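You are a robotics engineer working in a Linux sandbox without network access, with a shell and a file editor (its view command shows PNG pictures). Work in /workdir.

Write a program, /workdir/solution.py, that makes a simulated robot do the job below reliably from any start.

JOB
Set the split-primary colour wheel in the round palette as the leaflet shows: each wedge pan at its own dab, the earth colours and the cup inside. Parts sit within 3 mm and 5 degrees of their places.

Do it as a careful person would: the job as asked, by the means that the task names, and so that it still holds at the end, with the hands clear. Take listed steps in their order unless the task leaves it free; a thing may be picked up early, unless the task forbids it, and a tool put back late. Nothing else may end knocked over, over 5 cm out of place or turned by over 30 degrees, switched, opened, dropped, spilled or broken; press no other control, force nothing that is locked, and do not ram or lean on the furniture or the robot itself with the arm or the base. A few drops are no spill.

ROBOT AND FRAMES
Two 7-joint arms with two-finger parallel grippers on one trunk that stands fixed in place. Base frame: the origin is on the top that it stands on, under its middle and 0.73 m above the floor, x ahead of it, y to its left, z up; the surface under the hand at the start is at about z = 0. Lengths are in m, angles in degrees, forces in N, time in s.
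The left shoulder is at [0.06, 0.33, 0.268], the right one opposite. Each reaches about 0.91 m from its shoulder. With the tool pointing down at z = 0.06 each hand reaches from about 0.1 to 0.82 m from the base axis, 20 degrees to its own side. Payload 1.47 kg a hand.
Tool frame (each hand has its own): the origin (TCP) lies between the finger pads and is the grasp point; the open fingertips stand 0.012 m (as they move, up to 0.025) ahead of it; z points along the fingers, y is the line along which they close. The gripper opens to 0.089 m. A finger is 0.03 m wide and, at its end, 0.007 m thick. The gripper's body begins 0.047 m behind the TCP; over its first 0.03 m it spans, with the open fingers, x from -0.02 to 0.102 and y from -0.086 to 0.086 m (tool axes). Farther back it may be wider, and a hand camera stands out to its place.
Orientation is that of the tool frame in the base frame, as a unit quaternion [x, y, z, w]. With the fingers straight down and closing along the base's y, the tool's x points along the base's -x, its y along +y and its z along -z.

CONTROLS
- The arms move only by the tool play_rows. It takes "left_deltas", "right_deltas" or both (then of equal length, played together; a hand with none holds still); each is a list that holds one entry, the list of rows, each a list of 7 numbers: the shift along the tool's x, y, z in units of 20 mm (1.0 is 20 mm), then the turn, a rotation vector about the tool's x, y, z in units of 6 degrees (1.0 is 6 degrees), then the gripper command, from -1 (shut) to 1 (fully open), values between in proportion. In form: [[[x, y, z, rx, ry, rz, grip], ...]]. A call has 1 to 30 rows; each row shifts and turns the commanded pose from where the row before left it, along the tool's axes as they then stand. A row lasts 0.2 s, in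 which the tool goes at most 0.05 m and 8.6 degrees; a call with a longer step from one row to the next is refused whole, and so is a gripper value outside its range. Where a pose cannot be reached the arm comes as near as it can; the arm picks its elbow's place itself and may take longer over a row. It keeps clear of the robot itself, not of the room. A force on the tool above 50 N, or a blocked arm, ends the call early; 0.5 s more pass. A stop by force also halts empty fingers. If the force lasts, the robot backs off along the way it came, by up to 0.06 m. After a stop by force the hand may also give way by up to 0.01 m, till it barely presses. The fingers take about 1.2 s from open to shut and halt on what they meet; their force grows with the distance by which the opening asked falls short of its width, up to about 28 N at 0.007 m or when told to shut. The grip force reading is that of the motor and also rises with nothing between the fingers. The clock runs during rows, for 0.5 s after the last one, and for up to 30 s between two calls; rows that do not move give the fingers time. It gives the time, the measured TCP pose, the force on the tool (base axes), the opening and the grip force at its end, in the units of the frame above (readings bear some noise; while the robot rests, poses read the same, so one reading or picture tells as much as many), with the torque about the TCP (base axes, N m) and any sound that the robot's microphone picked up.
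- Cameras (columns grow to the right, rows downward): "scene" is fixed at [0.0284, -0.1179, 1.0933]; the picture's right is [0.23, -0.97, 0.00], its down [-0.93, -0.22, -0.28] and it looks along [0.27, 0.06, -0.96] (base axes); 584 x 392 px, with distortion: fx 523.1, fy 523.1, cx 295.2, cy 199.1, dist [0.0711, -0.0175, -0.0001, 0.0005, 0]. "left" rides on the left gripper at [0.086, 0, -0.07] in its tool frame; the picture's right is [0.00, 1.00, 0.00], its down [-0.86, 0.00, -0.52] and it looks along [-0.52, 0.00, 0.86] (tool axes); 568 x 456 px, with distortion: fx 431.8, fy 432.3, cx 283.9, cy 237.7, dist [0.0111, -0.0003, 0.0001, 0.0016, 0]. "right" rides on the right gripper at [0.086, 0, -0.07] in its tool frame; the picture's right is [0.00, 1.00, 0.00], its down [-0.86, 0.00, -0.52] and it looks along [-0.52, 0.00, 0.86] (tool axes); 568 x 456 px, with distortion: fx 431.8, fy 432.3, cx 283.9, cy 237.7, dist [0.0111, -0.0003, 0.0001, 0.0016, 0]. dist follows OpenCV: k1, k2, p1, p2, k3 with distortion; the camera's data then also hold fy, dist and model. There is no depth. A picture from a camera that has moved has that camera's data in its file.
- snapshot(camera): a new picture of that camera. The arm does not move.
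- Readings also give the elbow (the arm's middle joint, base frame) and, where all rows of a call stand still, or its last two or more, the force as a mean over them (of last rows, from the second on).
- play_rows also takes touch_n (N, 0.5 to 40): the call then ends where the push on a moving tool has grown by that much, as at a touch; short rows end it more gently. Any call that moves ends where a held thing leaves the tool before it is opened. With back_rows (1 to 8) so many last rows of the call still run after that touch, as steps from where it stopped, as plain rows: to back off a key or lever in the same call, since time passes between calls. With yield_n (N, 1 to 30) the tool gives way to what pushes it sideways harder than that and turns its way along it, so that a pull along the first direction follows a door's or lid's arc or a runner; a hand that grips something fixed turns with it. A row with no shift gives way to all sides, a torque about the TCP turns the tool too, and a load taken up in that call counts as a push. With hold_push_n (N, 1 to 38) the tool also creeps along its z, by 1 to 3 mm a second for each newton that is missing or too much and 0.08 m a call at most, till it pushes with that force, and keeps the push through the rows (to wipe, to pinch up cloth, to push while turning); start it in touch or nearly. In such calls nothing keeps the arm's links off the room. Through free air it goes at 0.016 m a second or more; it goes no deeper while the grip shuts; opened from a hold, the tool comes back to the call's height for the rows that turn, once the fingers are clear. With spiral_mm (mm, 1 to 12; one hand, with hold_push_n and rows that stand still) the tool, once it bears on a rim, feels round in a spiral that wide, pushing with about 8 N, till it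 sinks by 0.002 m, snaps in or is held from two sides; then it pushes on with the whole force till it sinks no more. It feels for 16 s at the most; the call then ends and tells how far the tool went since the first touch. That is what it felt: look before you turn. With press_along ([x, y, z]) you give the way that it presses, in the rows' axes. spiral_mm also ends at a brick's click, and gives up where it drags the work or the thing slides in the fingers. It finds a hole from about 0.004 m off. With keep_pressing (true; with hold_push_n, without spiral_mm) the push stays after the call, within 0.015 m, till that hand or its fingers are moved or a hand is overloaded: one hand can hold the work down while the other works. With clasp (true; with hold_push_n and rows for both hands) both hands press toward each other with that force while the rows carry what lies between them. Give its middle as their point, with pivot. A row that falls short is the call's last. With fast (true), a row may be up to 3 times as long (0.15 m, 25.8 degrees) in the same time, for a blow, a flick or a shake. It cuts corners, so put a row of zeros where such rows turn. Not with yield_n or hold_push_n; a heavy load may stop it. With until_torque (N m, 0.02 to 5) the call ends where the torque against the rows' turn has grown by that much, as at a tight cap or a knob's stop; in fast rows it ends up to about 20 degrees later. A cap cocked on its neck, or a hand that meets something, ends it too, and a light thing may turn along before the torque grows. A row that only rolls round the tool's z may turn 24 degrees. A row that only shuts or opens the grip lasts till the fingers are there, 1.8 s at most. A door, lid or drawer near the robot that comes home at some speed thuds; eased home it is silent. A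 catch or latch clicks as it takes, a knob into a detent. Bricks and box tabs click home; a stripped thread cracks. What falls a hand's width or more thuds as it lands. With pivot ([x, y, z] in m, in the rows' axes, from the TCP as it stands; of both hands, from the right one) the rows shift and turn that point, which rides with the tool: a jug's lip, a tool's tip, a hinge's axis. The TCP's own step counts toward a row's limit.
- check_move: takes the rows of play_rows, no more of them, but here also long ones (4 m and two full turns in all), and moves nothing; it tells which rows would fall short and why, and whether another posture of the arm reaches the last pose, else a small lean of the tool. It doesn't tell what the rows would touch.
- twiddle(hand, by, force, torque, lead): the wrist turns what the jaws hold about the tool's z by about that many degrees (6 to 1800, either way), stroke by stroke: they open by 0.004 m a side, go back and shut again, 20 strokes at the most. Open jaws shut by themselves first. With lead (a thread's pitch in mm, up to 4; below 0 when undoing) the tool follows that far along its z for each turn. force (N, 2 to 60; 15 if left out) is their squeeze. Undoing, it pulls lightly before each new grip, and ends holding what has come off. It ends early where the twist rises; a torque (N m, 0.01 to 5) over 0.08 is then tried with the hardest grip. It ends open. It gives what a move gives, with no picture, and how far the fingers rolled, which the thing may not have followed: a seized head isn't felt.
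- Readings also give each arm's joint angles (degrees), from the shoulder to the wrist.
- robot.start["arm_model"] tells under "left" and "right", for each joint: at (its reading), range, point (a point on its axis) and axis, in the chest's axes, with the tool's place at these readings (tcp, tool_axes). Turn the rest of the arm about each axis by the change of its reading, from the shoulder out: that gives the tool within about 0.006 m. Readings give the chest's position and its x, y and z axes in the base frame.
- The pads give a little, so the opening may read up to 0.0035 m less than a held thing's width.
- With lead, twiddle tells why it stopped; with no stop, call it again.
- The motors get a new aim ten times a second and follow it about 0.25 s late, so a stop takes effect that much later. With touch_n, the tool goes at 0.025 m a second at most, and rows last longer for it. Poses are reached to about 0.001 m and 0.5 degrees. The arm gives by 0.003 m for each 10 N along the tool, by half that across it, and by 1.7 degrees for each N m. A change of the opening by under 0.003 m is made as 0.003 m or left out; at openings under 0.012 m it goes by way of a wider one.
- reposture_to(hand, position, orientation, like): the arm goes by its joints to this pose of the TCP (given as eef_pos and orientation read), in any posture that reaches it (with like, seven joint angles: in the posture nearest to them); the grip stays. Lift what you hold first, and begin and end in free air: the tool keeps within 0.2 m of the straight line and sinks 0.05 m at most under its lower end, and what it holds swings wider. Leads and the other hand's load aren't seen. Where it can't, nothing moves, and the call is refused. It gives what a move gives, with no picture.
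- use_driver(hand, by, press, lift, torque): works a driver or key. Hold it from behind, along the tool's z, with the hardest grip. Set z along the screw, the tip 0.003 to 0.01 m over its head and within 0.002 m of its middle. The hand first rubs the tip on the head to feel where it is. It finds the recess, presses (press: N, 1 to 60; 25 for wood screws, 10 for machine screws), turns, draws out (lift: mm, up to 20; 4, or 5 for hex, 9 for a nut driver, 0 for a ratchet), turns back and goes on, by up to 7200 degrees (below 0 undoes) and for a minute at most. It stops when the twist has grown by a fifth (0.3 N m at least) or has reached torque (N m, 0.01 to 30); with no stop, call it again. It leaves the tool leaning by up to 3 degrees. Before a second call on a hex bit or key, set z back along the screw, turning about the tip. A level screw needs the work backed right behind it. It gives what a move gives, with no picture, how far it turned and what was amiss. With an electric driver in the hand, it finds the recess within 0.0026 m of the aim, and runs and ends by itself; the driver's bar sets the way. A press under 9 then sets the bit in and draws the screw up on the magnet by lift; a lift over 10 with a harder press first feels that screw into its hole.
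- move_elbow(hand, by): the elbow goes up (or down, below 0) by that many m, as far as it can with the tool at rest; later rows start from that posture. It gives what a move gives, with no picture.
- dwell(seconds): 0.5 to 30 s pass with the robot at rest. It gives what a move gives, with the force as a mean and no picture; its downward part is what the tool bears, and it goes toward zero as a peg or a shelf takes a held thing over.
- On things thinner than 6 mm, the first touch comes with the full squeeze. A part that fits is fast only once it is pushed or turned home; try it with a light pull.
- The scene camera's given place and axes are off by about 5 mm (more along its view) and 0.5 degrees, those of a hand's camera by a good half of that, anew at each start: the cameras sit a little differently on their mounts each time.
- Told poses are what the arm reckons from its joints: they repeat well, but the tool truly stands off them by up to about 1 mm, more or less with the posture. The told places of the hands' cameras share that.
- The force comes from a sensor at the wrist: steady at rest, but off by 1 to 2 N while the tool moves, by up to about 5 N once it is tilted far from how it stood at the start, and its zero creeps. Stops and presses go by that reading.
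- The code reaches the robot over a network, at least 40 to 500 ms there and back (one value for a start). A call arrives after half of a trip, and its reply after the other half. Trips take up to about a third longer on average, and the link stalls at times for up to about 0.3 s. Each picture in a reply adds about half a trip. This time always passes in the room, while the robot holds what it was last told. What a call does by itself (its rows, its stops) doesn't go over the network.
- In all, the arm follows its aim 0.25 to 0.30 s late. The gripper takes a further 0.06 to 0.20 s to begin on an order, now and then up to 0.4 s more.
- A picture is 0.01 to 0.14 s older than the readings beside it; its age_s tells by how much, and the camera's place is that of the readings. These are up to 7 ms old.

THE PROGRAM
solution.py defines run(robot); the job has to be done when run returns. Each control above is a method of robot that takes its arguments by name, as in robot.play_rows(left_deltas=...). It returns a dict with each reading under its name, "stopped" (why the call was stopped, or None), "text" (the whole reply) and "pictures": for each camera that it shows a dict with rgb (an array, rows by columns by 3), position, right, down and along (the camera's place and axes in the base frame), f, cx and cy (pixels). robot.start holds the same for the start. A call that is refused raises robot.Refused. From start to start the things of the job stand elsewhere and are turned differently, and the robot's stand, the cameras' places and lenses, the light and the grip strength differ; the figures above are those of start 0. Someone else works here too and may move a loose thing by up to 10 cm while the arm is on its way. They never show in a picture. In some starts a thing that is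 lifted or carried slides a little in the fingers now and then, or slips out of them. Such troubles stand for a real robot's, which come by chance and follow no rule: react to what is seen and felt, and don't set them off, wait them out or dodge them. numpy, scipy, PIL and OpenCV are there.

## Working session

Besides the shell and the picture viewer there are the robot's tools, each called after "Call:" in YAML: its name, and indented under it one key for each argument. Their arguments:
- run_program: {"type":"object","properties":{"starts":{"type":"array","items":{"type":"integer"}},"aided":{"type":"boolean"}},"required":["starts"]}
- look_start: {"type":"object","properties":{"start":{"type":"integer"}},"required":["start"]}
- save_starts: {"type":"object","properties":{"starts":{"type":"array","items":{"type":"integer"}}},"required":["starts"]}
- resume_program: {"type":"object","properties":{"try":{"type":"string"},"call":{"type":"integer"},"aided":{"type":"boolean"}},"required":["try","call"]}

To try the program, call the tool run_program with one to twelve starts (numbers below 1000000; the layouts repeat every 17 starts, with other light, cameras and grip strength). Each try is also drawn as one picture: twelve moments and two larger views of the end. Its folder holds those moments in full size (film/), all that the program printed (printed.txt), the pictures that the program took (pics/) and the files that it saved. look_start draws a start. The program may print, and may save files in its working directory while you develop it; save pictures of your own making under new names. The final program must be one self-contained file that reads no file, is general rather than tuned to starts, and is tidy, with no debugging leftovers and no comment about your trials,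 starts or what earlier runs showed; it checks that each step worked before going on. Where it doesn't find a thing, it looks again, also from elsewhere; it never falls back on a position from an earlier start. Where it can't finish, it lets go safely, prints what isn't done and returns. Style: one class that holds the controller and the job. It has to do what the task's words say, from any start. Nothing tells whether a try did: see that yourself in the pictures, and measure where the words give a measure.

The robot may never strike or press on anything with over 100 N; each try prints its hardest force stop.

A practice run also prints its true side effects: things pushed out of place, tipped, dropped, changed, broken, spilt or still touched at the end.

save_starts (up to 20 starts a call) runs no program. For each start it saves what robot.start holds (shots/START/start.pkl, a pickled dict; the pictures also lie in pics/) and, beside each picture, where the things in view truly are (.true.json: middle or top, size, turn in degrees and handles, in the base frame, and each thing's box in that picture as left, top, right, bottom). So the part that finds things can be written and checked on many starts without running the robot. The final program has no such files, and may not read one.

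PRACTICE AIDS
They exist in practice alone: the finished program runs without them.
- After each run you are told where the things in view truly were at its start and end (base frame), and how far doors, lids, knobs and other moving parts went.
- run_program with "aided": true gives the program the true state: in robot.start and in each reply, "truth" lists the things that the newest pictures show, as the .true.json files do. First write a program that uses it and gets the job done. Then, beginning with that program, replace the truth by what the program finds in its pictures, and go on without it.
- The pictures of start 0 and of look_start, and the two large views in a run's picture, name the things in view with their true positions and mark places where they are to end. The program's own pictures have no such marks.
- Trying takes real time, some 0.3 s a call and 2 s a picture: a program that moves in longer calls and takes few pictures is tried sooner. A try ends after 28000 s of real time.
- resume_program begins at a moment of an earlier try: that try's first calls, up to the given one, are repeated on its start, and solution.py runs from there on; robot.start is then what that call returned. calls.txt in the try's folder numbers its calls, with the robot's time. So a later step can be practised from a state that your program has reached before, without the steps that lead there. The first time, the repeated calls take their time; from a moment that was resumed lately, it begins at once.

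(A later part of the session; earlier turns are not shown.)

```bash
cd /workdir && cat src/d_see.py
```

```text
    # ---- pictures

    def snap(self, hand):
        """A view from a hand's camera at rest: undistorted, with its slopes, and with the robot masked out."""
        self.reading = self.robot.dwell(seconds=0.5)
        picture = self.robot.snapshot(camera=hand)["pictures"][hand]
        lens = np.array([[picture["f"], 0, picture["cx"] - 0.5],
                         [0, picture.get("fy", picture["f"]), picture["cy"] - 0.5], [0, 0, 1]])
        rgb = GAIN * np.asarray(picture["rgb"], np.float32)
        maps = cv2.initUndistortRectifyMap(lens, np.array(picture.get("dist", np.zeros(5))), None, lens,
                                           rgb.shape[1::-1], cv2.CV_32FC1)
        rgb = cv2.GaussianBlur(cv2.remap(rgb, *maps, cv2.INTER_LANCZOS4, borderMode=cv2.BORDER_REPLICATE), (0, 0), 0.6)
        axes = Rotation.from_matrix(np.c_[picture["right"], picture["down"], picture["along"]]).as_matrix()
        du, dv = (np.int16(cv2.Sobel(rgb, -1, 1 - k, k, scale=1 / 8)) for k in (0, 1))
        view = Record(hand=hand, lens=lens, told=(np.array(picture["position"]), axes), rgb=np.int16(rgb), du=du, dv=dv,
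                      grain=np.int16(0.8 * GAIN + 0.012 * cv2.GaussianBlur(rgb.mean(2), (0, 0), 5)),
                      clear=np.pad(np.ones(np.subtract(rgb.shape[:2], 8), np.uint8), 4))
        return self.correct(hide(self.correct(view), self.own_body(hand)))

    def correct(self, view):
        """Gives a view its camera's true pose and the colour that the board's grey has in it."""
        pos, rot = view.told
        view.pos, view.rot = pos + rot @ self.mount[view.hand][:3], rot @ turn(self.mount[view.hand][3:])
        if self.board:
            grid = np.mgrid[-.9:.9:20j, -.95:.95:60j, 1:2].reshape(3, -1).T * np.r_[BOARD_HALF, BOARD_TOP]
            pixels = project(view, placed(grid[length(grid) > 0.14], self.board.pos, self.board.rot))[None]
            colours = sample(view.rgb, pixels)[sample(view.clear, pixels) > 0]
            if len(colours) > 40:
                self.grey[view.hand] = np.median(colours, 0) / GAIN + 2
        view.grey = self.grey[view.hand]
        return view

    def own_body(self, hand):
        """The parts of the robot that may stand in the way of this hand's camera, as corners of solids."""
        cube = np.mgrid[-1:2:2, 0:2, 0:2].reshape(3, -1).T
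        tip = np.array([0, self.width(hand) / 2 - 0.0003, fingertip(self.width(hand)) + 0.001])
        finger = [tip + cube * (.0165, .0085, -.05), tip - 0.01 * Z + cube * (.011, .0145, -.04),
                  tip - 0.034 * Z + cube * (.016, .03, -.03)]
        solids = [placed(box * (1, side, 1), *self.tool(hand)) for box in finger for side in (1, -1)]
        globe = unit(np.mgrid[-2:3, -2:3, -2:3].reshape(3, -1).T)
        balls = np.vstack([MAST_BALLS, self.limb(hand)[:len(ARM_BALLS)], self.limb(OTHER[hand])])
        flange = np.vstack([circle(0.07, 16), circle(0.07, 16) + 0.02 * Z])
        return (solids + [ball[:3] + (ball[3] + 0.004) * globe for ball in balls]
                + [flange + arm.point[0] * (1, 1, 0) for arm in self.arms.values()])

    # ---- finding the palette

    def see_palette(self, view, near, radius):
        """The palette's pose as one view shows it, or None."""
        bare = self.uncluttered([view])
        votes, centre = find_disc(bare[0], near, radius)
        if votes < 0.1:
            return None
        unmoved = self.parts and length(centre - self.palette.pos) < 0.01
        rot = self.palette.rot if unmoved else about(Z, dab_votes(view, centre).argmax())
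        found = fit(bare, PALETTE, centre[None], rot[None], reaches=(.006, .005, .004, .003, .002, .001, .0005),
                    spread=(.01, .01) + ((1e-5,) * 4 if unmoved else (.005, .01, .01, .1)))[0]
        return found if found.quality > 0.35 and found.seen > 0.4 else None

    def calibrate(self, sightings):
        """Finds how a hand's camera sits on its mount from (view, palette pose) pairs; gives the palette's pose."""
        rows = []
        for view, seen in sightings:
            found = match(view, PALETTE, seen.pos[None], seen.rot[None], 0.0005)
            good = (found.merit > 0.3) & (found.weight > 0)
            edge = (found.points + found.normal * (found.offset / length(found.normal) ** 2)[:, None] - view.pos)
            rows.append((view.told, (found.points[good] - seen.pos) @ seen.rot,
                         unit(np.cross(edge, found.along))[good] @ view.rot))

        def misses(x):
            pose = np.r_[x[6:8], PALETTE_TOP], turn(x[8] * Z)
            return np.concatenate([((placed(points, *pose) - pos - rot @ x[:3]) @ rot @ turn(x[3:6]) * normals).sum(1)
                                   for (pos, rot), points, normals in rows]
                                  + [np.repeat(x[:6] * np.repeat([0.02, 0.01], 3), 50)]) * 1000

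        view, seen = sightings[0]
        first = np.r_[self.mount[view.hand], seen.pos[:2], between(np.eye(3), seen.rot)[2]]
        best = least_squares(misses, first, loss="soft_l1", f_scale=0.5, x_scale=0.001).x
        self.mount[view.hand] = best[:6]
        return Record(shape=PALETTE, pos=np.r_[best[6:8], PALETTE_TOP], rot=turn(best[8] * Z))

    def find_leaflet(self, views):
        """The pose of the leaflet, which stands behind the board and must not be touched; None if it isn't seen."""
        spots = np.array([(ahead, aside, 0) for ahead in (0.165, 0.177) for aside in np.arange(-0.15, 0.15, 0.01)])
        best = max(fit(views, LEAFLET, placed(spots, self.board.pos, self.board.rot),
                       np.tile(self.board.rot, (len(spots), 1, 1)), (.006, .005, .003, .002),
                       (.01, .01, .0002, .001, .02, .03)), key=lambda found: found.quality)
        return best if best.quality > 0.3 else None

    # ---- finding the parts

    def ground(self, points):
        """The height of the bench, the board or the palette under some points."""
        on_board = (abs((points - self.board.pos) @ self.board.rot)[..., :2] < BOARD_HALF).all(-1)
        on_palette = length((points - self.palette.pos)[..., :2]) < PALETTE_RADIUS
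        return np.where(on_palette, PALETTE_TOP, on_board * BOARD_TOP)

    def uncluttered(self, views, but=None):
        """The views without the leaflet and the parts that are known."""
        solids = [hull(thing, 0.003) for thing in self.parts + [self.leaflet] if thing and thing is not but]
        return [hide(view, solids) for view in views]

    def best_views(self, views, spot, count=3):
        """The views that show a spot best, from different sides."""
        ring = (spot + np.vstack([circle(0.03, 12), circle(0.012, 6)]))[None]
        worth = np.array([sample(view.clear, project(view, ring)).mean() ** 2 * (view.pos - spot)[2]
                          / length(view.pos - spot) ** 2 for view in views])
        rays, chosen = np.array([unit(view.pos - spot) for view in views]), []
        while len(chosen) < count and worth.max(initial=0) > 0.1:
            chosen.append(worth.argmax())
            worth *= np.minimum(1, 2 * length(rays - rays[chosen[-1]]))
        return [views[k] for k in chosen]

    def rests(self, part):
        """Whether a pose is one in which a part can lie: on something, and not inside it."""
        points = placed(part.shape.edges[:, :3], part.pos, part.rot)
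        over_palette = length((points - self.palette.pos)[:, :2]) < PALETTE_RADIUS
        solids = self.obstacles()
        return (distance_to(solids, points).min() < 0.004 and
                distance_to(solids, points + np.outer(over_palette, Z) * (PALETTE_TOP - RECESS_FLOOR)).min() > -0.004)

    def recognise(self, views, spot, radius):
        """The unknown part that the views show best near a spot, or None."""
        views = self.uncluttered(views)
        best = self.best_views(views, spot)
        if not best:
            return None
        floors = set(self.ground(spot + np.vstack([circle(radius + 0.02, 12), Z])))
        if PALETTE_TOP in floors:
            floors |= {RECESS_FLOOR, RECESS_FLOOR + 0.02}
        for found in search(best, spot, sorted(floors), SHAPES.values(), radius):
            if found.score > 0.008 and found.quality > DOUBTFUL and self.rests(found):
                if found.shape.kind != "cup" and abs(found.rot[2, 2]) < 0.6 and painted_end(views, found) < 0:
                    found.rot = found.rot @ about(X, 180)
                    found = refit(best, found, reaches=(.002, .0015, .001))
                under = min(found.shape.planes, key=lambda face: face[:3] @ found.rot[2])
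                flat, up = self.ground(found.pos) + under[3], -found.rot @ under[:3]
                if up[2] > 0.996 and abs(found.pos[2] - flat) < 0.002:
                    found.pos[2], found.rot = flat, levelling(up) @ found.rot
                found.colour = paint_of(views if found.rot[2, 2] < 0.6 else best, found)
                return found
        return None

    def enlist(self, part):
        """Adds a part and names all parts by their colours; of two that claim one name, the older record goes."""
        parts = [part] + self.parts
        cost = [[1e6 if one.shape.kind != kind else 8 * (one is not part) + (
            12 if one.colour is None or kind == "cup" else colour_miss(one.colour, colour))
            for kind, _, colour in STEPS.values()] for one in parts]
        self.parts = []
        for row, column in zip(*linear_sum_assignment(cost)):
            if cost[row][column] < 1e6:
                parts[row].name = list(STEPS)[column]
                self.parts.append(parts[row])

    def forget(self, part):
        """Drops the record of a part, so that it is looked for anew, first where it last was."""
        self.parts = [other for other in self.parts if other is not part]
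        self.last_place = part.pos * (1, 1, 0) + 0.025 * Z

    def looks(self, spot, distance, sides):
        """Views of a spot from several sides, by whichever hand can get them."""
        hands = sorted(HANDS, key=lambda hand: length(spot - self.arms[hand].point[0]) - 0.2 * (hand == self.active))
        views = [self.look(hands[0], spot, distance, side) or self.look(hands[1], spot, distance, side)
                 for side in sides]
        return [view for view in views if view]

    def all_round(self, slope, count=3):
        return circle(slope, count) @ about(Z, self.random.uniform(0, 360)) + Z

    def inspect(self, spot):
        """Looks at a spot from close by and enlists what lies there; a part on its side is seen from both ends."""
        views = self.looks(spot, 0.18, self.all_round(0.6))
        found = self.recognise(views, spot, 0.03)
        if found and abs(found.rot[2, 2]) < 0.6:
            views += self.looks(found.pos, 0.18, [0.3 * Z + end * found.rot[:, 2] for end in (1, -1)])
            views.sort(key=lambda view: unit(view.pos - found.pos) @ found.rot[:, 2])
            again = self.recognise([views[k] for k in {0, len(views) // 2, len(views) - 1}], found.pos, 0.015)
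            if again or found.quality < SURE:
                found = again
        if found and found.quality > LIKELY:
            self.enlist(found)

    def detect(self, views, on_palette=False):
        """Enlists the unknown parts that the views show; doubtful ones get a closer look."""
        step, corner = 0.002, self.board.pos + (-0.34, -0.66, 0.022)
        disc = np.vstack([self.palette.pos + circle(PALETTE_RADIUS + 0.003, 32) - drop * Z for drop in (0, 0.015)])
        heat = corner_map([hide(view, [disc]) for view in self.uncluttered(views)], corner, step, (345, 660))
        if on_palette:
            spots = self.palette.pos + np.vstack([0 * Z, circle(0.085, 8)])
            heat[tuple(((spots - corner)[:, :2] / step).astype(int).T)] = 0.3
        doubtful = []
        for _ in range(45):
            if heat.max() < 0.2 or len(self.parts) == len(STEPS):
                break
            cell = np.unravel_index(heat.argmax(), heat.shape)
            cv2.circle(heat, (int(cell[1]), int(cell[0])), 12, 0, -1)
            found = self.recognise(views, corner + step * np.r_[cell, 0], 0.04)
            if found and found.quality > SURE:
                if found.rot[2, 2] > 0.6:
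                    self.enlist(found)
                else:
                    self.inspect(found.pos)
                outline = ((hull(found, 0.016) - corner)[:, 1::-1] / step).astype(np.int32)
                cv2.fillConvexPoly(heat, cv2.convexHull(outline), 0)
            elif found:
                doubtful.append(found)
        visited = []
        for found in sorted(doubtful, key=lambda found: -found.quality):
            is_new = all(length(found.pos - one.pos) > 0.025 for one in self.parts + visited)
            if is_new and len(self.parts) < len(STEPS):
                visited.append(found)
                self.inspect(found.pos)

    def survey(self, hand, reach=1.0):
        """Views of this hand's half of the board and of the bench round it."""
        stations = [(-.12, .2, -.2, -.2), (-.12, .45, .1, .3), (.12, .45, -.1, .3), (.14, .2, -.2, -.2)]
        mirror = self.board.rot * (1, SIDE[hand], 1)
        views = [self.look(hand, self.board.pos + mirror @ (x * reach ** 2, y * reach, 0.02), 0.36, mirror @ (*side, 1))
                 for x, y, *side in stations]
        return [view for view in views if view]

    def track(self, views, part):
        """Tells whether some views still show a part as it lay, and corrects its place by the little that it is off."""
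        views = self.uncluttered(views, part)
        found = refit(views, part, spread=(.01, .01, 1e-6, 1e-5, 1e-5, .3))
        least = max(np.clip(0.6 * part.quality, DOUBTFUL, 0.42), refit(views, part).quality - 0.2)
        if found.quality < least or found.seen < 0.03 or length(found.pos - part.pos) > 0.003:
            return False
        part.pos, part.rot = found.pos, found.rot
        return True

    def track_palette(self, view):
        """Renews the palette's pose, and that of what is in it, from a view; tells whether the view shows it."""
        found = refit(self.uncluttered([view]), self.palette, reaches=(.003, .002, .001, .0005),
                      spread=(.01, .01) + (1e-5,) * 4)
        if found.seen < 0.1 or found.quality < (DOUBTFUL if length(found.pos - self.palette.pos) < 0.003 else SURE):
            found = self.see_palette(view, self.palette.pos, 0.13)
            if not found:
                return False
            found.pos[2], found.rot = PALETTE_TOP, levelling(found.rot[:, 2]) @ found.rot
        change = found.rot @ self.palette.rot.T
        for part in self.parts:
            if part is not self.held and length(part.pos - self.palette.pos) < PALETTE_RADIUS:
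                part.pos, part.rot = found.pos + change @ (part.pos - self.palette.pos), change @ part.rot
        self.palette = found
        return True

    def renew_palette(self, views):
        """Tracks the palette in the first of some views that shows it; tells whether one does."""
        return any(self.track_palette(view) for view in views)

    def track_in_hand(self, view):
        """Renews the pose of the held part in the fingers, in which it may have slid or swung."""
        part, (pos, rot) = self.held, self.tool(self.active)
        part.pos, part.rot = pos + rot @ part.in_hand[0], rot @ part.in_hand[1]
        slips = np.array([(x, z, swing) for x in (0, -.005, .005) for z in (0, .005) for swing in (0, -12, 12)])
        guesses = part.pos + slips[:, :2] @ rot[:, ::2].T, about(rot[:, 1], slips[:, 2]) @ part.rot
        fits = fit([view], part.shape, *guesses, reaches=(.003, .002, .0015, .001, .0007),
                   spread=(.002, .0005, .002, .005, .1, .01), axes=rot)
        best = max(fits, key=lambda found: found.quality - 8 * length(found.pos - part.pos))
        unmoved = refit([view], part, reaches=(.0015, .001, .0007), spread=(.001, .001) + (1e-6,) * 4, axes=rot)
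        if best.quality > DOUBTFUL and (best.quality > unmoved.quality + 0.1 or length(unmoved.pos - part.pos) > 0.001):
            part.pos, part.rot = best.pos, best.rot
            part.in_hand = rot.T @ (best.pos - pos), rot.T @ best.rot
```

```bash
cd /workdir && cat src/e_job.py
```

```text
    # ---- handling

    def place_of(self, name):
        """The pose that a part is to have in the palette."""
        kind, bearing, _ = STEPS[name]
        rot = self.palette.rot @ about(Z, bearing)
        return self.palette.pos + rot @ (RING[kind], 0, RECESS_FLOOR - PALETTE_TOP + SHAPES[kind].height / 2), rot

    def is_seated(self, part):
        pos, rot = self.place_of(part.name)
        twist = np.cross(part.rot[:, 2], Z) if part.shape.is_round else between(rot, part.rot)
        return length(part.pos - pos) < 0.0022 and part.rot[2, 2] > 0 and np.degrees(length(twist)) < 4

    def upward(self, pos, rot, rise):
        """Straight ways that come down to some tool poses without moving along the line on which the jaws close."""
        way = Z - rot[:, :, 1] * rot[:, 2, 1:2]
        return pos[:, None] + np.linspace(1, 0, 3)[:, None] * (way * (rise / way[:, 2])[:, None])[:, None]

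    def plan_seating(self, hand, part, in_hand, width):
        """The way down into a part's place for the hand that holds it so, or None."""
        pos, rot = self.place_of(part.name)
        rot = about(Z, np.arange(0, 360, 15 if part.shape.is_round else 360)) @ rot @ in_hand[1].T
        pos, balls = pos - rot @ in_hand[0], gripper_balls(width + RELEASE)
        gap = self.tool_gaps(balls, pos, rot, part)
        ways = self.upward(pos, rot, HOVER - RECESS_FLOOR)
        best = self.choose(hand, ways, rot, np.where(gap > 0, 300 * np.maximum(0, 0.0025 - gap), np.inf), balls)
        return best and Record(joints=best[1], way=ways[best[0]], rot=rot[best[0]], cost=best[2])

    def can_seat(self, hand, part):
        """Whether this hand reaches a part's place."""
        width = 2 * abs(part.shape.planes[1, 3])
        return any(self.plan_seating(hand, part, (fingertip(width) * Z, frame.T), width)
                   for frame in about(Z, [90, 270]) @ DOWN)

    def setbacks(self, hand, pos, rot):
        """A cost for tool poses like those that have just failed."""
        return sum(6 * (length(pos - spot) < 0.01) * (length(between(frame, rot)) < 0.3)
                   for other, spot, frame in self.failed if other == hand)

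    def plan_pick(self, part, aside=False):
        """The best hand and hold for a part: one that takes it to its place, else one that leaves it better placed."""
        if part.shape.is_round and abs(part.rot[2, 2]) < 0.99:
            level = unit(np.cross(Z, part.rot[:, 2]))
            part.rot = np.c_[level, np.cross(part.rot[:, 2], level), part.rot[:, 2]]
        foot = hull(part, 0)[:, 2].min()
        options = [hold for hold in holds(part, self.ground(part.pos) - foot) if not (aside and hold.final)]
        rise = HOVER - min(foot, PALETTE_TOP)
        best = None
        for final, most in sorted({(hold.final, hold.most) for hold in options}, reverse=True):
            group = [hold for hold in options if (hold.final, hold.most) == (final, most)]
            cost = np.array([hold.cost for hold in group])
            if best and best.cost < cost.min():
                continue
            pos = placed(np.array([hold.pos for hold in group]), part.pos, part.rot)
            rot = part.rot @ np.array([hold.rot for hold in group])
            ways, spares = self.upward(pos, rot, rise), np.array([0.016, 0.009, 0.005])
            shut = self.tool_gaps(gripper_balls((group[0].least + most) / 2), pos, rot, part)
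            gaps = np.minimum(shut, [self.tool_gaps(gripper_balls(most + spare), ways, rot[:, None], part).min(1)
                                     for spare in spares])
            risk = np.where(gaps > 0.001, 400 * np.maximum(0, 0.005 - gaps), np.inf) + 0.008 / spares[:, None]
            for hand in HANDS:
                total = cost + risk.min(0) + length(part.pos - self.arms[hand].point[0]) + 0.1 * (hand != self.active)
                total += self.setbacks(hand, pos, rot)
                if final:
                    for side in [0] if part.shape.is_round else [1, -1]:
                        alike = [k for k, hold in enumerate(group) if side * hold.rot[0, 1] >= 0]
                        hold = group[alike[0]]
                        seating = self.plan_seating(hand, part, (-hold.rot.T @ hold.pos, hold.rot.T), most)
                        total[alike] += seating.cost if seating else np.inf
                total[total > (best.cost if best else np.inf)] = np.inf
                found = self.choose(hand, ways, rot, total, gripper_balls(most + 0.016))
                if found and not (best and best.cost < found[2]):
                    k = found[0]
                    best = Record(part=part, hand=hand, hold=group[k], joints=found[1], cost=found[2], way=ways[k],
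                                  rot=rot[k], opening=most + spares[risk[:, k].argmin()])
        return best

    def awkwardness(self, hand, spots):
        """How ill some spots on the bench suit this hand for taking a part up."""
        reach = nearest(spots, [self.arms[hand].point[0]])
        posts = nearest(spots, [self.arms[OTHER[hand]].point[0], MAST_BALLS[0, :3]])
        return (15 * np.maximum(0, abs(reach - 0.39) - 0.07) + 20 * np.maximum(0, 0.27 - posts)
                + 15 * np.maximum(0, 0.14 - distance_to(self.room(), spots * (1, 1, 0) + 0.17 * Z))
                + length(spots - self.palette.pos))

    def plan_shove(self, part):
        """The best hand and way to push a part, with shut fingers, toward where it is easier to take; or None."""
        outline, others = placed(part.shape.edges[:, :3], part.pos, part.rot), self.obstacles(part)
        bottom, top = outline[:, 2].min(), outline[:, 2].max()
        free = [ahead for ahead in circle(1, 16)
                if distance_to(others, outline + 0.004 * Z + np.outer((.02, .04, .06), ahead)[:, None]).min() > 0]
        if not free:
            return None
        index, height, yaw, lean, spin = (grid.ravel() for grid in np.meshgrid(
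            range(len(free)), (bottom + 0.004, top - 0.006), range(0, 360, 45), (15, 30, 45), range(0, 360, 45)))
        ahead, balls = np.array(free)[index], gripper_balls(0)
        rot = about(Z, yaw) @ about(Y, lean) @ about(Z, spin) @ DOWN
        centres = placed(balls[:, :3], 0 * Z, rot)
        lift = height - (centres[..., 2] - balls[:, 3]).min(1)
        beside = centres[..., 2] + lift[:, None] < top
        front = np.where(beside, np.einsum("nba,na->nb", centres, ahead) + balls[:, 3], -1)
        leading = front > front.max(1, keepdims=True) - 0.003
        touch = (centres * leading[..., None]).sum(1) / leading.sum(1, keepdims=True)
        behind = ((outline - part.pos) @ ahead.T).min(0) - 0.013
        first = (part.pos + behind[:, None] * ahead - touch) * (1, 1, 0) + lift[:, None] * Z
        ways = np.hstack([self.upward(first, rot, HOVER - height), first[:, None] + ahead[:, None] * [[.03], [.06]]])
        gap = np.minimum(self.tool_gaps(balls, ways[:, :3], rot[:, None]).min(1),
                         self.tool_gaps(balls, ways[:, 3:], rot[:, None], part).min(1))
        cost = np.where(gap > 0.001, 30 * height + lean / 200 + 0.3 / leading.sum(1), np.inf)
        plans = []
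        for hand in HANDS:
            total = cost + self.awkwardness(hand, part.pos + 0.05 * ahead) + self.setbacks(hand, ways[:, -1], rot)
            found = self.choose(hand, ways, rot, total, balls)
            if found:
                plans.append(Record(hand=hand, joints=found[1], cost=found[2], way=ways[found[0]], rot=rot[found[0]],
                                    opening=0.036))
        return min(plans, key=lambda plan: plan.cost, default=None)

    def plan_setting_down(self, up):
        """The way down, with the held part's given axis up, to a free spot for a hand that can seat it; or None."""
        hand, part = self.active, self.held
        spots = placed(np.mgrid[-.24:.27:.03, -.6:.61:.03, 0:1].reshape(3, -1).T, self.board.pos, self.board.rot)
        ground = self.ground(spots[:, None] + circle(0.05, 12))
        spots = (spots + ground[:, :1] * Z)[(np.ptp(ground, axis=1) == 0) & (ground[:, 0] < PALETTE_TOP)]
        space = nearest(spots, [one.pos for one in self.parts + [self.palette] if one is not part] + self.blocked)
        taker = hand if self.can_seat(hand, part) or not self.can_seat(OTHER[hand], part) else OTHER[hand]
        cost = (0.75 * self.awkwardness(taker, spots) + 0.25 * self.awkwardness(hand, spots)
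                + 25 * np.maximum(0, 0.11 - space) + length(spots - self.tool(hand)[0]))
        chosen = [k for k in np.argsort(cost) if space[k] > 0.075][:20]
        level = levelling(part.in_hand[1] @ up @ DOWN) @ DOWN
        depth = (placed(part.shape.corners, *part.in_hand) @ level[2]).min()
        rot = np.tile(about(Z, np.arange(0, 360, 20)) @ level, (len(chosen), 1, 1))
        pos = np.repeat(spots[chosen], 18, 0) - rot @ part.in_hand[0] * (1, 1, 0) - depth * Z
        ways = self.upward(pos, rot, HOVER - np.repeat(spots[chosen, 2], 18))
        balls = gripper_balls(min(OPEN, self.width(hand) + LET_GO))
        free = self.tool_gaps(balls, ways, rot[:, None]).min(1) > 0.001
        best = self.choose(hand, ways, rot, np.where(free, np.repeat(cost[chosen], 18), np.inf), balls)
        return best and Record(joints=best[1], way=ways[best[0]], rot=rot[best[0]])

    def lower(self, hand, pos, step=0.005):
        """Feels its way to a point; gives how far short of it the tool stays, and the force that it met."""
        calm = np.array(self.reading[hand + "_force"])
        for _ in range(3):
            before = self.tool(hand)[0]
            if self.move(hand, pos, step=step, touch_n=5) or "as was asked" not in self.reading["stopped"]:
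                break
            if length(self.reading[hand + "_force"] - calm) > 2 or length(self.tool(hand)[0] - before) < 0.001:
                break
            step = min(step, 0.001)
        return length(self.aim[hand][0] - pos), self.reading[hand + "_force"] - calm

    def still_held(self):
        """Whether the part is in the fingers; if it has left them, it is to be looked for under them."""
        if self.held and self.width(self.active) < self.opening[self.active] + 0.003:
            self.held.pos = self.tool(self.active)[0]
            self.forget(self.held)
            self.held = None
        return self.held is not None

    def rise(self, hand):
        """Lifts the tool, with its load, clear of everything that lies on the bench."""
        pos, rot = self.aim[hand]
        balls = gripper_balls(self.width(hand))
        lowest = (placed(balls[:, :3], pos, rot)[:, 2] - balls[:, 3]).min()
        if self.held:
            lowest = min(lowest, placed(placed(self.held.shape.corners, *self.held.in_hand), pos, rot)[:, 2].min())
        if lowest < HOVER - 0.004:
            self.move(hand, self.upward(pos[None], rot[None], np.array([HOVER - lowest]))[0, 0], step=0.012)

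    def approach(self, part, plan):
        """Goes to the start of a planned way and looks whether the part still lies as it did."""
        self.use(plan.hand)
        self.failed.append((plan.hand, plan.way[-1], plan.rot))
        self.grip(plan.hand, plan.opening)
        if not self.travel(plan.hand, plan.joints, plan.way[0], plan.rot):
            return False
        if self.track([self.snap(plan.hand)], part):
            return True
        self.forget(part)
        return False

    def shove(self, part, plan):
        """Pushes a part along the planned way; it is then looked for anew."""
        hand = plan.hand
        if self.approach(part, plan) and self.in_reach(hand, plan.way[2], plan.rot):
            self.grip(hand, 0)
            if self.lower(hand, plan.way[2])[0] < 0.002:
                self.lower(hand, plan.way[-1], 0.004)
            self.rise(hand)
            self.forget(part)

    def pick(self, part, plan):
        """Takes a part up; tells whether it is in the hand."""
        hand, hold = plan.hand, plan.hold
        if not self.approach(part, plan):
            return False
        pos, rot = part.pos + part.rot @ hold.pos, part.rot @ hold.rot
        above = pos + 0.6 * (plan.way[0] - plan.way[-1])
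        if not (self.in_reach(hand, pos, rot) and self.move(hand, above, rot, touch_n=8)):
            return False
        if self.lower(hand, pos)[0] < 0.002:
            self.grip(hand, hold.least - SQUEEZE)
            if hold.least - 0.004 < self.width(hand) < hold.most + 0.003:
                tool_pos, tool_rot = self.tool(hand)
                part.in_hand = tool_rot.T @ (part.pos - tool_pos) * (1, 0, 1), hold.rot.T
                self.held = part
                self.rise(hand)
                return self.still_held() and bool(self.failed.pop())
            self.grip(hand, plan.opening)
        self.rise(hand)
        self.forget(part)
        return False

    def release(self, spare):
        """Lets the held part go where it stands, draws back and sees how it has come to lie."""
        hand, part = self.active, self.held
        pos, rot = self.tool(hand)
        part.pos, part.rot = pos + rot @ part.in_hand[0], rot @ part.in_hand[1]
        self.grip(hand, self.width(hand) + spare)
        self.held = None
        self.rise(hand)
        return part

    def set_down(self, up):
        """Puts the held part on a free spot with the given axis up, or else as it hangs in the hand."""
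        hand = self.active
        for _ in range(4):
            if not self.still_held():
                return
            hanging = self.held.in_hand[1].T @ -Z
            plans = (self.plan_setting_down(unit(up + share * (hanging - up))) for share in (0, 0.15, 0.3, 1))
            plan = next(filter(None, plans), None)
            if not plan:
                break
            if self.travel(hand, plan.joints, plan.way[0], plan.rot) and self.still_held():
                if self.lower(hand, plan.way[-1] + 0.004 * Z)[0] < 0.005:
                    self.lower(hand, plan.way[-1] - 0.001 * Z, 0.0015)
                    if self.still_held():
                        part = self.release(LET_GO)
                        self.forget(part)
                        self.inspect(part.pos)
                self.rise(hand)
            self.blocked.append(plan.way[-1])
        if self.still_held():
            raise RuntimeError("there is no free spot for the " + self.held.name)

    def seat(self):
        """Carries the held part over its place and lowers it in, guided by the camera and by touch."""
        hand, part = self.active, self.held
        arrived = looked_round = False
        for aside in 0.0015 * np.array([0 * X, 0 * X, X, -X, Y, -Y]):
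            if not arrived:
                plan = self.plan_seating(hand, part, part.in_hand, self.width(hand))
                arrived = plan and self.travel(hand, plan.joints, plan.way[0], plan.rot)
            if not (self.still_held() and arrived):
                return
            view = self.snap(hand)
            if not self.still_held():
                return
            self.track_in_hand(view)
            if not (self.track_palette(view) or looked_round):
                view, arrived = self.look(hand, self.palette.pos, 0.36), False
                looked_round = view and self.track_palette(view)
                continue
            pos, rot = self.place_of(part.name)
            rot = (levelling(part.rot[:, 2]) @ part.rot if part.shape.is_round else rot) @ part.in_hand[1].T
            pos = pos + rot @ (aside - part.in_hand[0])
            if self.tool_gaps(gripper_balls(self.width(hand) + RELEASE), pos, rot) < -0.001:
                return
            if not (self.in_reach(hand, pos, rot) and self.move(hand, pos + (HOVER - RECESS_FLOOR - 0.005) * Z, rot)):
                return
            self.lower(hand, pos + 0.011 * Z)
            for _ in range(3):
                short, force = self.lower(hand, pos - 0.0005 * Z, 0.0015)
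                if not self.still_held():
                    return
                if short < 0.0035:
                    return self.confirm(self.release(RELEASE))
                if short > 0.009 or length(force[:2]) < 0.7:
                    break
                nudge = 0.0007 * unit(force * (1, 1, 0))
                pos = pos + nudge
                self.move(hand, self.aim[hand][0] + nudge + 0.001 * Z)
            self.rise(hand)

    def confirm(self, part):
        """Looks whether a part that was just let go sits in its place; if that is in doubt, looks closer."""
        part.pos, part.rot = self.place_of(part.name)
        if not (self.track([self.snap(self.active)], part) and self.is_seated(part)):
            self.forget(part)
            self.inspect(part.pos)

    def handle(self, part):
        """Takes the work on a part one step on: it goes into its place, or upright, or it is made easier to get at."""
        loose = [one for one in self.parts if one is not part and not self.is_seated(one)]
        loose.sort(key=lambda one: length(one.pos - part.pos))
        on_palette = [one for one in loose if self.ground(one.pos) == PALETTE_TOP]
        candidates = on_palette + [part] + [one for one in loose if length(one.pos - part.pos) < 0.07]
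        plan = next(filter(None, (self.plan_pick(one, aside=one is not part) for one in candidates)), None)
        shove = None if plan and plan.cost < POOR_HOLD else self.plan_shove(part)
        if shove:
            self.shove(part, shove)
        elif not plan:
            self.forget(part)
        elif self.pick(plan.part, plan):
            if plan.hold.final:
                self.seat()
            self.rise(plan.hand)
            self.set_down(plan.hold.up)

    # ---- the job

    def named(self, name):
        return next((part for part in self.parts if part.name == name), None)

    def hunt(self, name):
        """Looks for a missing part: round where a part was last lost, then all over the bench."""
        for stage in range(3):
            if stage == 0 and self.last_place is not None:
                views = self.looks(self.last_place, 0.32, self.all_round(0.4))
            else:
                views = [view for hand in HANDS for view in self.survey(hand, 0.8 + 0.2 * stage)]
                views += self.looks(self.palette.pos, 0.28, self.all_round(0.45))
            if views:
                self.renew_palette(self.best_views(views, self.palette.pos))
                self.detect(views, on_palette=True)
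            if self.named(name):
                break
        return self.named(name)

    def put_in_place(self, name):
        """Works on a part till it is seen to sit in its place."""
        self.failed, self.blocked = [], []
        for _ in range(20):
            part = self.named(name) or self.hunt(name)
            if not part:
                raise RuntimeError("the %s is nowhere to be seen" % name)
            if self.is_seated(part):
                return
            self.handle(part)
        raise RuntimeError("the %s would not go into its place" % name)

    def find_palette(self):
        """Raises and parks both hands and finds the palette roughly; gives the views taken."""
        for hand in HANDS:
            pos = self.aim[hand][0]
            self.move(hand, np.r_[pos[:2], max(pos[2], 0.33)])
        for hand in sorted(HANDS, key=lambda hand: -SIDE[hand] * self.aim[hand][0][1]):
            self.park(hand)
        views = [self.snap(hand) for hand in HANDS]
        ahead = np.mean([arm.point[0] for arm in self.arms.values()], 0) * (1, 1, 0) + 0.3 * X
        for hand, aside in (("right", 0), ("left", 0.25), ("right", -0.25), (None, 0)):
            sightings = list(filter(None, (self.see_palette(view, ahead, 0.45) for view in views)))
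            if sightings:
                self.palette = max(sightings, key=lambda found: found.score)
                return views
            if hand:
                views += filter(None, [self.look(hand, ahead + aside * Y, 0.42, Z - 0.4 * X)])
        raise RuntimeError("the palette is nowhere to be seen")

    def take_stock(self):
        """Finds the palette, the leaflet and the parts, and calibrates both hand cameras on the palette."""
        views = self.find_palette()
        for hand in HANDS:
            level = levelling(self.palette.rot[:, 2]) @ self.palette.rot
            self.board = Record(pos=self.palette.pos * (1, 1, 0), rot=level)
            sides = np.array([(0, .5, 1), (.7, 0, 1), (0, -.3, 1), (-.2, 0, 1)]) * (1, SIDE[hand], 1)
            views += filter(None, [self.look(hand, self.palette.pos, 0.27, side) for side in sides])
            views += self.survey(hand)
            self.park(hand)
            sightings = [(view, self.see_palette(view, self.palette.pos, 0.03)) for view in views if view.hand == hand]
            sightings = [(view, seen) for view, seen in sightings if seen and seen.seen > 1]
            if len(sightings) < 2:
                raise RuntimeError("the %s camera does not show the palette" % hand)
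            self.palette = self.calibrate(sightings)
        views = [self.correct(view) for view in views]
        self.leaflet = self.find_leaflet(views)
        self.detect(views)

    def review(self):
        """Looks the finished wheel over from three sides; parts that aren't where they were put are forgotten."""
        views = self.looks(self.palette.pos + 0.01 * Z, 0.28, self.all_round(0.4))
        if self.renew_palette(views):
            for part in list(self.parts):
                if not self.track(views, part):
                    self.forget(part)

    def undone(self):
        return [name for name in STEPS if not (self.named(name) and self.is_seated(self.named(name)))]

    def work(self):
        self.take_stock()
        for _ in range(3):
            for name in STEPS:
                self.put_in_place(name)
            self.review()
            if not self.undone():
                return

    def finish(self):
        """Sets down whatever is still held, and takes the hands clear."""
        if self.active:
            if self.still_held():
                self.lower(self.active, self.aim[self.active][0] * (1, 1, 0) + 0.03 * Z)
                self.release(LET_GO)
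            self.rise(self.active)
            self.park(self.active)

    def run(self):
        for stage in (self.work, self.finish):
            try:
                stage()
            except Exception as trouble:
                print("Stopped:", trouble)
        print("Not done: " + ", ".join(self.undone()) if self.undone() else "The colour wheel is set.")


def run(robot):
    ColourWheel(robot).run()
```

Call:
run_program:
  starts: [2000,1031,2017,2021,2028,2030]
  aided: true

```text
start 2000: the program ran to its end; ended at 1029 s after 615 calls; force stops 0; side effects: none; picture: runs/028_start2000/film.png
truly, at the start (base frame, m): scarlet wedge pan middle [0.338, 0.457, 0.022], turned -26.0 degrees; mixed orange wedge pan middle [0.188, -0.109, 0.019], turned 15.0 degrees; gamboge wedge pan middle [0.412, 0.245, 0.022], turned -133.0 degrees; lemon yellow wedge pan middle [0.384, -0.206, 0.022], turned -154.0 degrees; phthalo blue wedge pan middle [0.419, -0.363, 0.022], turned 123.0 degrees; ultramarine wedge pan middle [0.308, 0.362, 0.022], turned 99.0 degrees; mixed violet wedge pan middle [0.458, -0.13, 0.022], turned -92.0 degrees; permanent rose wedge pan middle [0.214, -0.342, 0.022], turned 46.0 degrees; yellow ochre round pan middle [0.334, 0.219, 0.022], turned 179.0 degrees; red sienna round pan middle [0.226, -0.166, 0.022], turned -14.0 degrees; raw umber round pan middle [0.474, 0.395, 0.022], turned 31.0 degrees; sap green round pan middle [0.317, -0.357, 0.022], turned 167.0 degrees; indigo round pan middle [0.234, 0.383, 0.022], turned -38.0 degrees; cool grey round pan middle [0.378, -0.108, 0.022], turned -40.0 degrees; steel dipper cup middle [0.534, -0.205, 0.018], turned 100.0 degrees; round palette middle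 [0.34, 0.055, 0.02], turned -90.0 degrees
truly, at the end (base frame, m): scarlet wedge pan middle [0.338, 0.457, 0.022], turned -26.0 degrees; mixed orange wedge pan middle [0.188, -0.109, 0.019], turned 15.0 degrees; gamboge wedge pan middle [0.412, 0.245, 0.022], turned -133.0 degrees; lemon yellow wedge pan middle [0.384, -0.206, 0.022], turned -154.0 degrees; phthalo blue wedge pan middle [0.419, -0.363, 0.022], turned 123.0 degrees; ultramarine wedge pan middle [0.308, 0.362, 0.022], turned 99.0 degrees; mixed violet wedge pan middle [0.458, -0.13, 0.022], turned -92.0 degrees; permanent rose wedge pan middle [0.214, -0.342, 0.022], turned 46.0 degrees; yellow ochre round pan middle [0.383, 0.03, 0.03], turned 46.0 degrees; red sienna round pan middle [0.339, 0.006, 0.03], turned -43.0 degrees; raw umber round pan middle [0.297, 0.031, 0.03], turned 32.0 degrees; sap green round pan middle [0.297, 0.08, 0.03], turned -74.0 degrees; indigo round pan middle [0.34, 0.105, 0.03], turned 110.0 degrees; cool grey round pan middle [0.382, 0.08, 0.03], turned -26.0 degrees; steel dipper cup middle [0.731, -0.255, 0.018], turned -179.0 degrees
Stopped: the steel cup is nowhere to be seen
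Not done: steel cup, permanent rose, scarlet, lemon yellow, gamboge, phthalo blue, ultramarine, mixed violet, mixed green, mixed orange

pics 133 cpu 155

start 1031: the program ran to its end; ended at 898 s after 603 calls; force stops 0; side effects: none; picture: runs/028_start1031/film.png
truly, at the start (base frame, m): scarlet wedge pan middle [0.338, 0.457, 0.022], turned -26.0 degrees; mixed orange wedge pan middle [0.188, -0.109, 0.019], turned 15.0 degrees; gamboge wedge pan middle [0.412, 0.245, 0.022], turned -133.0 degrees; lemon yellow wedge pan middle [0.384, -0.206, 0.022], turned -154.0 degrees; mixed green wedge pan middle [0.172, 0.298, 0.016], turned 87.0 degrees; phthalo blue wedge pan middle [0.419, -0.363, 0.022], turned 123.0 degrees; ultramarine wedge pan middle [0.308, 0.362, 0.022], turned 99.0 degrees; mixed violet wedge pan middle [0.458, -0.13, 0.022], turned -92.0 degrees; permanent rose wedge pan middle [0.214, -0.342, 0.022], turned 46.0 degrees; yellow ochre round pan middle [0.334, 0.219, 0.022], turned 179.0 degrees; red sienna round pan middle [0.226, -0.166, 0.022], turned -14.0 degrees; raw umber round pan middle [0.474, 0.395, 0.022], turned 31.0 degrees; sap green round pan middle [0.317, -0.357, 0.022], turned 167.0 degrees; cool grey round pan middle [0.378, -0.108, 0.022], turned -40.0 degrees; steel dipper cup middle [0.534, -0.205, 0.018], turned 100.0 degrees; round palette middle [0.34, 0.055, 0.02], turned -90.0 degrees
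truly, at the end (base frame, m): scarlet wedge pan middle [0.429, 0.023, 0.03], turned -110.0 degrees; mixed orange wedge pan middle [0.388, -0.026, 0.03], turned -150.0 degrees; gamboge wedge pan middle [0.324, -0.038, 0.03], turned 170.0 degrees; lemon yellow wedge pan middle [0.268, -0.006, 0.03], turned 130.0 degrees; mixed green wedge pan middle [0.246, 0.054, 0.03], turned 90.0 degrees; phthalo blue wedge pan middle [0.268, 0.116, 0.03], turned 50.0 degrees; ultramarine wedge pan middle [0.324, 0.148, 0.03], turned 10.0 degrees; mixed violet wedge pan middle [0.388, 0.137, 0.03], turned -30.0 degrees; permanent rose wedge pan middle [0.429, 0.088, 0.03], turned -70.0 degrees; yellow ochre round pan middle [0.382, 0.031, 0.03], turned 162.0 degrees; red sienna round pan middle [0.341, 0.007, 0.03], turned -30.0 degrees; raw umber round pan middle [0.298, 0.031, 0.03], turned -90.0 degrees; sap green round pan middle [0.298, 0.079, 0.03], turned -110.0 degrees; indigo round pan middle [0.34, 0.103, 0.03], turned -90.0 degrees; cool grey round pan middle [0.382, 0.079, 0.03], turned 3.0 degrees; steel dipper cup middle [0.34, 0.055, 0.04], turned -102.0 degrees
The colour wheel is set.

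pics 104 cpu 88

start 2017: the program ran to its end; ended at 1213 s after 738 calls; force stops 0; side effects: none; picture: runs/028_start2017/film.png
truly, at the start (base frame, m): scarlet wedge pan middle [0.338, 0.457, 0.022], turned -26.0 degrees; mixed orange wedge pan middle [0.188, -0.108, 0.019], turned 15.0 degrees; gamboge wedge pan middle [0.412, 0.245, 0.022], turned -133.0 degrees; lemon yellow wedge pan middle [0.384, -0.206, 0.022], turned -154.0 degrees; mixed green wedge pan middle [0.172, 0.298, 0.016], turned 87.0 degrees; phthalo blue wedge pan middle [0.419, -0.363, 0.022], turned 123.0 degrees; ultramarine wedge pan middle [0.308, 0.362, 0.022], turned 99.0 degrees; mixed violet wedge pan middle [0.458, -0.13, 0.022], turned -92.0 degrees; permanent rose wedge pan middle [0.214, -0.342, 0.022], turned 46.0 degrees; yellow ochre round pan middle [0.334, 0.219, 0.022], turned 179.0 degrees; red sienna round pan middle [0.226, -0.166, 0.022], turned -14.0 degrees; raw umber round pan middle [0.474, 0.395, 0.022], turned 31.0 degrees; sap green round pan middle [0.317, -0.357, 0.022], turned 167.0 degrees; indigo round pan middle [0.234, 0.383, 0.022], turned -38.0 degrees; cool grey round pan middle [0.378, -0.108, 0.022], turned -40.0 degrees; steel dipper cup middle [0.534, -0.205, 0.018], turned 100.0 degrees
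truly, at the end (base frame, m): scarlet wedge pan middle [0.429, 0.023, 0.03], turned -110.0 degrees; mixed orange wedge pan middle [0.387, -0.027, 0.03], turned -150.0 degrees; gamboge wedge pan middle [0.323, -0.038, 0.03], turned 170.0 degrees; lemon yellow wedge pan middle [0.268, -0.005, 0.03], turned 130.0 degrees; mixed green wedge pan middle [0.246, 0.056, 0.03], turned 90.0 degrees; phthalo blue wedge pan middle [0.268, 0.116, 0.03], turned 50.0 degrees; ultramarine wedge pan middle [0.323, 0.148, 0.03], turned 10.0 degrees; mixed violet wedge pan middle [0.388, 0.138, 0.03], turned -30.0 degrees; permanent rose wedge pan middle [0.429, 0.087, 0.03], turned -70.0 degrees; yellow ochre round pan middle [0.382, 0.031, 0.03], turned 134.0 degrees; red sienna round pan middle [0.34, 0.007, 0.03], turned -28.0 degrees; raw umber round pan middle [0.298, 0.031, 0.03], turned -89.0 degrees; sap green round pan middle [0.298, 0.079, 0.03], turned -76.0 degrees; indigo round pan middle [0.34, 0.104, 0.03], turned -179.0 degrees; cool grey round pan middle [0.382, 0.08, 0.03], turned -42.0 degrees; steel dipper cup middle [0.34, 0.055, 0.04], turned -144.0 degrees
The colour wheel is set.

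pics 133 cpu 206

start 2021: the program ran to its end; ended at 1088 s after 686 calls; force stops 0; side effects: none; picture: runs/028_start2021/film.png
truly, at the start (base frame, m): scarlet wedge pan middle [0.374, 0.433, 0.022], turned 31.0 degrees; mixed orange wedge pan middle [0.263, -0.125, 0.022], turned -151.0 degrees; gamboge wedge pan middle [0.432, 0.255, 0.022], turned 169.0 degrees; lemon yellow wedge pan middle [0.368, -0.209, 0.022], turned 92.0 degrees; mixed green wedge pan middle [0.221, 0.23, 0.022], turned -43.0 degrees; phthalo blue wedge pan middle [0.404, -0.322, 0.022], turned 150.0 degrees; ultramarine wedge pan middle [0.374, 0.331, 0.022], turned 88.0 degrees; mixed violet wedge pan middle [0.432, -0.145, 0.022], turned 0.0 degrees; permanent rose wedge pan middle [0.201, -0.253, 0.022], turned 8.0 degrees; yellow ochre round pan middle [0.357, 0.224, 0.022], turned -31.0 degrees; red sienna round pan middle [0.266, -0.199, 0.022], turned -173.0 degrees; raw umber round pan middle [0.462, 0.327, 0.022], turned 7.0 degrees; sap green round pan middle [0.315, -0.342, 0.022], turned -87.0 degrees; cool grey round pan middle [0.36, -0.116, 0.022], turned 176.0 degrees; steel dipper cup middle [0.471, -0.205, 0.032], turned -57.0 degrees; colour wheel leaflet middle [0.604, 0.046, 0.133], turned -90.0 degrees
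truly, at the end (base frame, m): scarlet wedge pan middle [0.429, 0.023, 0.03], turned -110.0 degrees; mixed orange wedge pan middle [0.388, -0.027, 0.03], turned -150.0 degrees; gamboge wedge pan middle [0.323, -0.039, 0.03], turned 170.0 degrees; lemon yellow wedge pan middle [0.268, -0.006, 0.03], turned 130.0 degrees; mixed green wedge pan middle [0.245, 0.056, 0.03], turned 90.0 degrees; phthalo blue wedge pan middle [0.268, 0.116, 0.03], turned 50.0 degrees; ultramarine wedge pan middle [0.324, 0.148, 0.03], turned 10.0 degrees; yellow ochre round pan middle [0.382, 0.03, 0.03], turned -32.0 degrees; red sienna round pan middle [0.34, 0.006, 0.03], turned -173.0 degrees; raw umber round pan middle [0.298, 0.031, 0.03], turned -83.0 degrees; sap green round pan middle [0.298, 0.079, 0.03], turned -11.0 degrees; indigo round pan middle [0.34, 0.104, 0.03], turned 27.0 degrees; steel dipper cup middle [0.34, 0.054, 0.04], turned -103.0 degrees
The colour wheel is set.

pics 122 cpu 82

start 2028: the program ran to its end; ended at 1596 s after 937 calls; force stops 0; side effects: none; picture: runs/028_start2028/film.png
truly, at the start (base frame, m): scarlet wedge pan middle [0.354, 0.42, 0.022], turned -106.0 degrees; mixed orange wedge pan middle [0.233, -0.122, 0.022], turned -134.0 degrees; gamboge wedge pan middle [0.39, 0.234, 0.022], turned 98.0 degrees; lemon yellow wedge pan middle [0.36, -0.277, 0.022], turned 177.0 degrees; mixed green wedge pan middle [0.234, 0.281, 0.022], turned -145.0 degrees; phthalo blue wedge pan middle [0.429, -0.374, 0.022], turned 136.0 degrees; ultramarine wedge pan middle [0.34, 0.343, 0.022], turned -3.0 degrees; mixed violet wedge pan middle [0.465, -0.164, 0.022], turned -106.0 degrees; permanent rose wedge pan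 middle [0.206, -0.325, 0.022], turned -149.0 degrees; yellow ochre round pan middle [0.34, 0.255, 0.022], turned -90.0 degrees; red sienna round pan middle [0.188, -0.205, 0.016], turned 63.0 degrees; raw umber round pan middle [0.423, 0.382, 0.022], turned 118.0 degrees; sap green round pan middle [0.348, -0.397, 0.015], turned -1.0 degrees; cool grey round pan middle [0.355, -0.104, 0.022], turned -160.0 degrees; steel dipper cup middle [0.474, -0.242, 0.032], turned -109.0 degrees; round palette middle [0.34, 0.055, 0.02], turned -90.0 degrees
truly, at the end (base frame, m): scarlet wedge pan middle [0.429, 0.023, 0.03], turned -110.0 degrees; mixed orange wedge pan middle [0.387, -0.026, 0.03], turned -150.0 degrees; gamboge wedge pan middle [0.324, -0.038, 0.03], turned 170.0 degrees; lemon yellow wedge pan middle [0.268, -0.006, 0.03], turned 130.0 degrees; mixed green wedge pan middle [0.245, 0.056, 0.03], turned 90.0 degrees; phthalo blue wedge pan middle [0.268, 0.117, 0.03], turned 50.0 degrees; ultramarine wedge pan middle [0.324, 0.148, 0.03], turned 10.0 degrees; mixed violet wedge pan middle [0.387, 0.137, 0.03], turned -30.0 degrees; permanent rose wedge pan middle [0.429, 0.087, 0.03], turned -70.0 degrees; yellow ochre round pan middle [0.383, 0.031, 0.03], turned -92.0 degrees; red sienna round pan middle [0.34, 0.007, 0.03], turned 12.0 degrees; raw umber round pan middle [0.298, 0.031, 0.03], turned -2.0 degrees; sap green round pan middle [0.298, 0.079, 0.03], turned -19.0 degrees; indigo round pan middle [0.341, 0.104, 0.03], turned 84.0 degrees; cool grey round pan middle [0.382, 0.08, 0.03], turned -164.0 degrees; steel dipper cup middle [0.34, 0.056, 0.04], turned -94.0 degrees
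The colour wheel is set.

pics 172 cpu 97

start 2030: the program ran to its end; ended at 1030 s after 648 calls; force stops 0; side effects: none; picture: runs/028_start2030/film.png
truly, at the start (base frame, m): scarlet wedge pan middle [0.284, 0.459, 0.022], turned 52.0 degrees; mixed orange wedge pan middle [0.217, -0.108, 0.022], turned -175.0 degrees; gamboge wedge pan middle [0.432, 0.255, 0.022], turned 169.0 degrees; lemon yellow wedge pan middle [0.31, -0.224, 0.022], turned -91.0 degrees; mixed green wedge pan middle [0.248, 0.255, 0.022], turned 170.0 degrees; phthalo blue wedge pan middle [0.368, -0.325, 0.022], turned 83.0 degrees; ultramarine wedge pan middle [0.365, 0.333, 0.022], turned -2.0 degrees; mixed violet wedge pan middle [0.4, -0.159, 0.022], turned 110.0 degrees; permanent rose wedge pan middle [0.261, -0.297, 0.022], turned 88.0 degrees; yellow ochre round pan middle [0.34, 0.255, 0.022], turned -90.0 degrees; red sienna round pan middle [0.259, -0.207, 0.022], turned 46.0 degrees; raw umber round pan middle [0.502, 0.322, 0.015], turned -87.0 degrees; sap green round pan middle [0.275, -0.402, 0.015], turned -4.0 degrees; indigo round pan middle [0.206, 0.381, 0.022], turned 11.0 degrees; cool grey round pan middle [0.337, -0.116, 0.022], turned -173.0 degrees; steel dipper cup middle [0.432, -0.233, 0.032], turned -90.0 degrees
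truly, at the end (base frame, m): scarlet wedge pan middle [0.429, 0.023, 0.03], turned -110.0 degrees; mixed orange wedge pan middle [0.387, -0.027, 0.03], turned -150.0 degrees; gamboge wedge pan middle [0.324, -0.039, 0.03], turned 170.0 degrees; lemon yellow wedge pan middle [0.268, -0.005, 0.03], turned 130.0 degrees; mixed green wedge pan middle [0.245, 0.054, 0.03], turned 90.0 degrees; phthalo blue wedge pan middle [0.267, 0.116, 0.03], turned 50.0 degrees; ultramarine wedge pan middle [0.323, 0.148, 0.03], turned 10.0 degrees; mixed violet wedge pan middle [0.388, 0.137, 0.03], turned -30.0 degrees; permanent rose wedge pan middle [0.428, 0.087, 0.03], turned -70.0 degrees; yellow ochre round pan middle [0.383, 0.031, 0.03], turned -91.0 degrees; red sienna round pan middle [0.34, 0.006, 0.03], turned 31.0 degrees; raw umber round pan middle [0.298, 0.031, 0.03], turned 54.0 degrees; sap green round pan middle [0.298, 0.08, 0.03], turned 161.0 degrees; indigo round pan middle [0.341, 0.104, 0.03], turned -50.0 degrees; cool grey round pan middle [0.383, 0.08, 0.03], turned -146.0 degrees; steel dipper cup middle [0.341, 0.056, 0.04], turned -16.0 degrees
The colour wheel is set.

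pics 117 cpu 84
```

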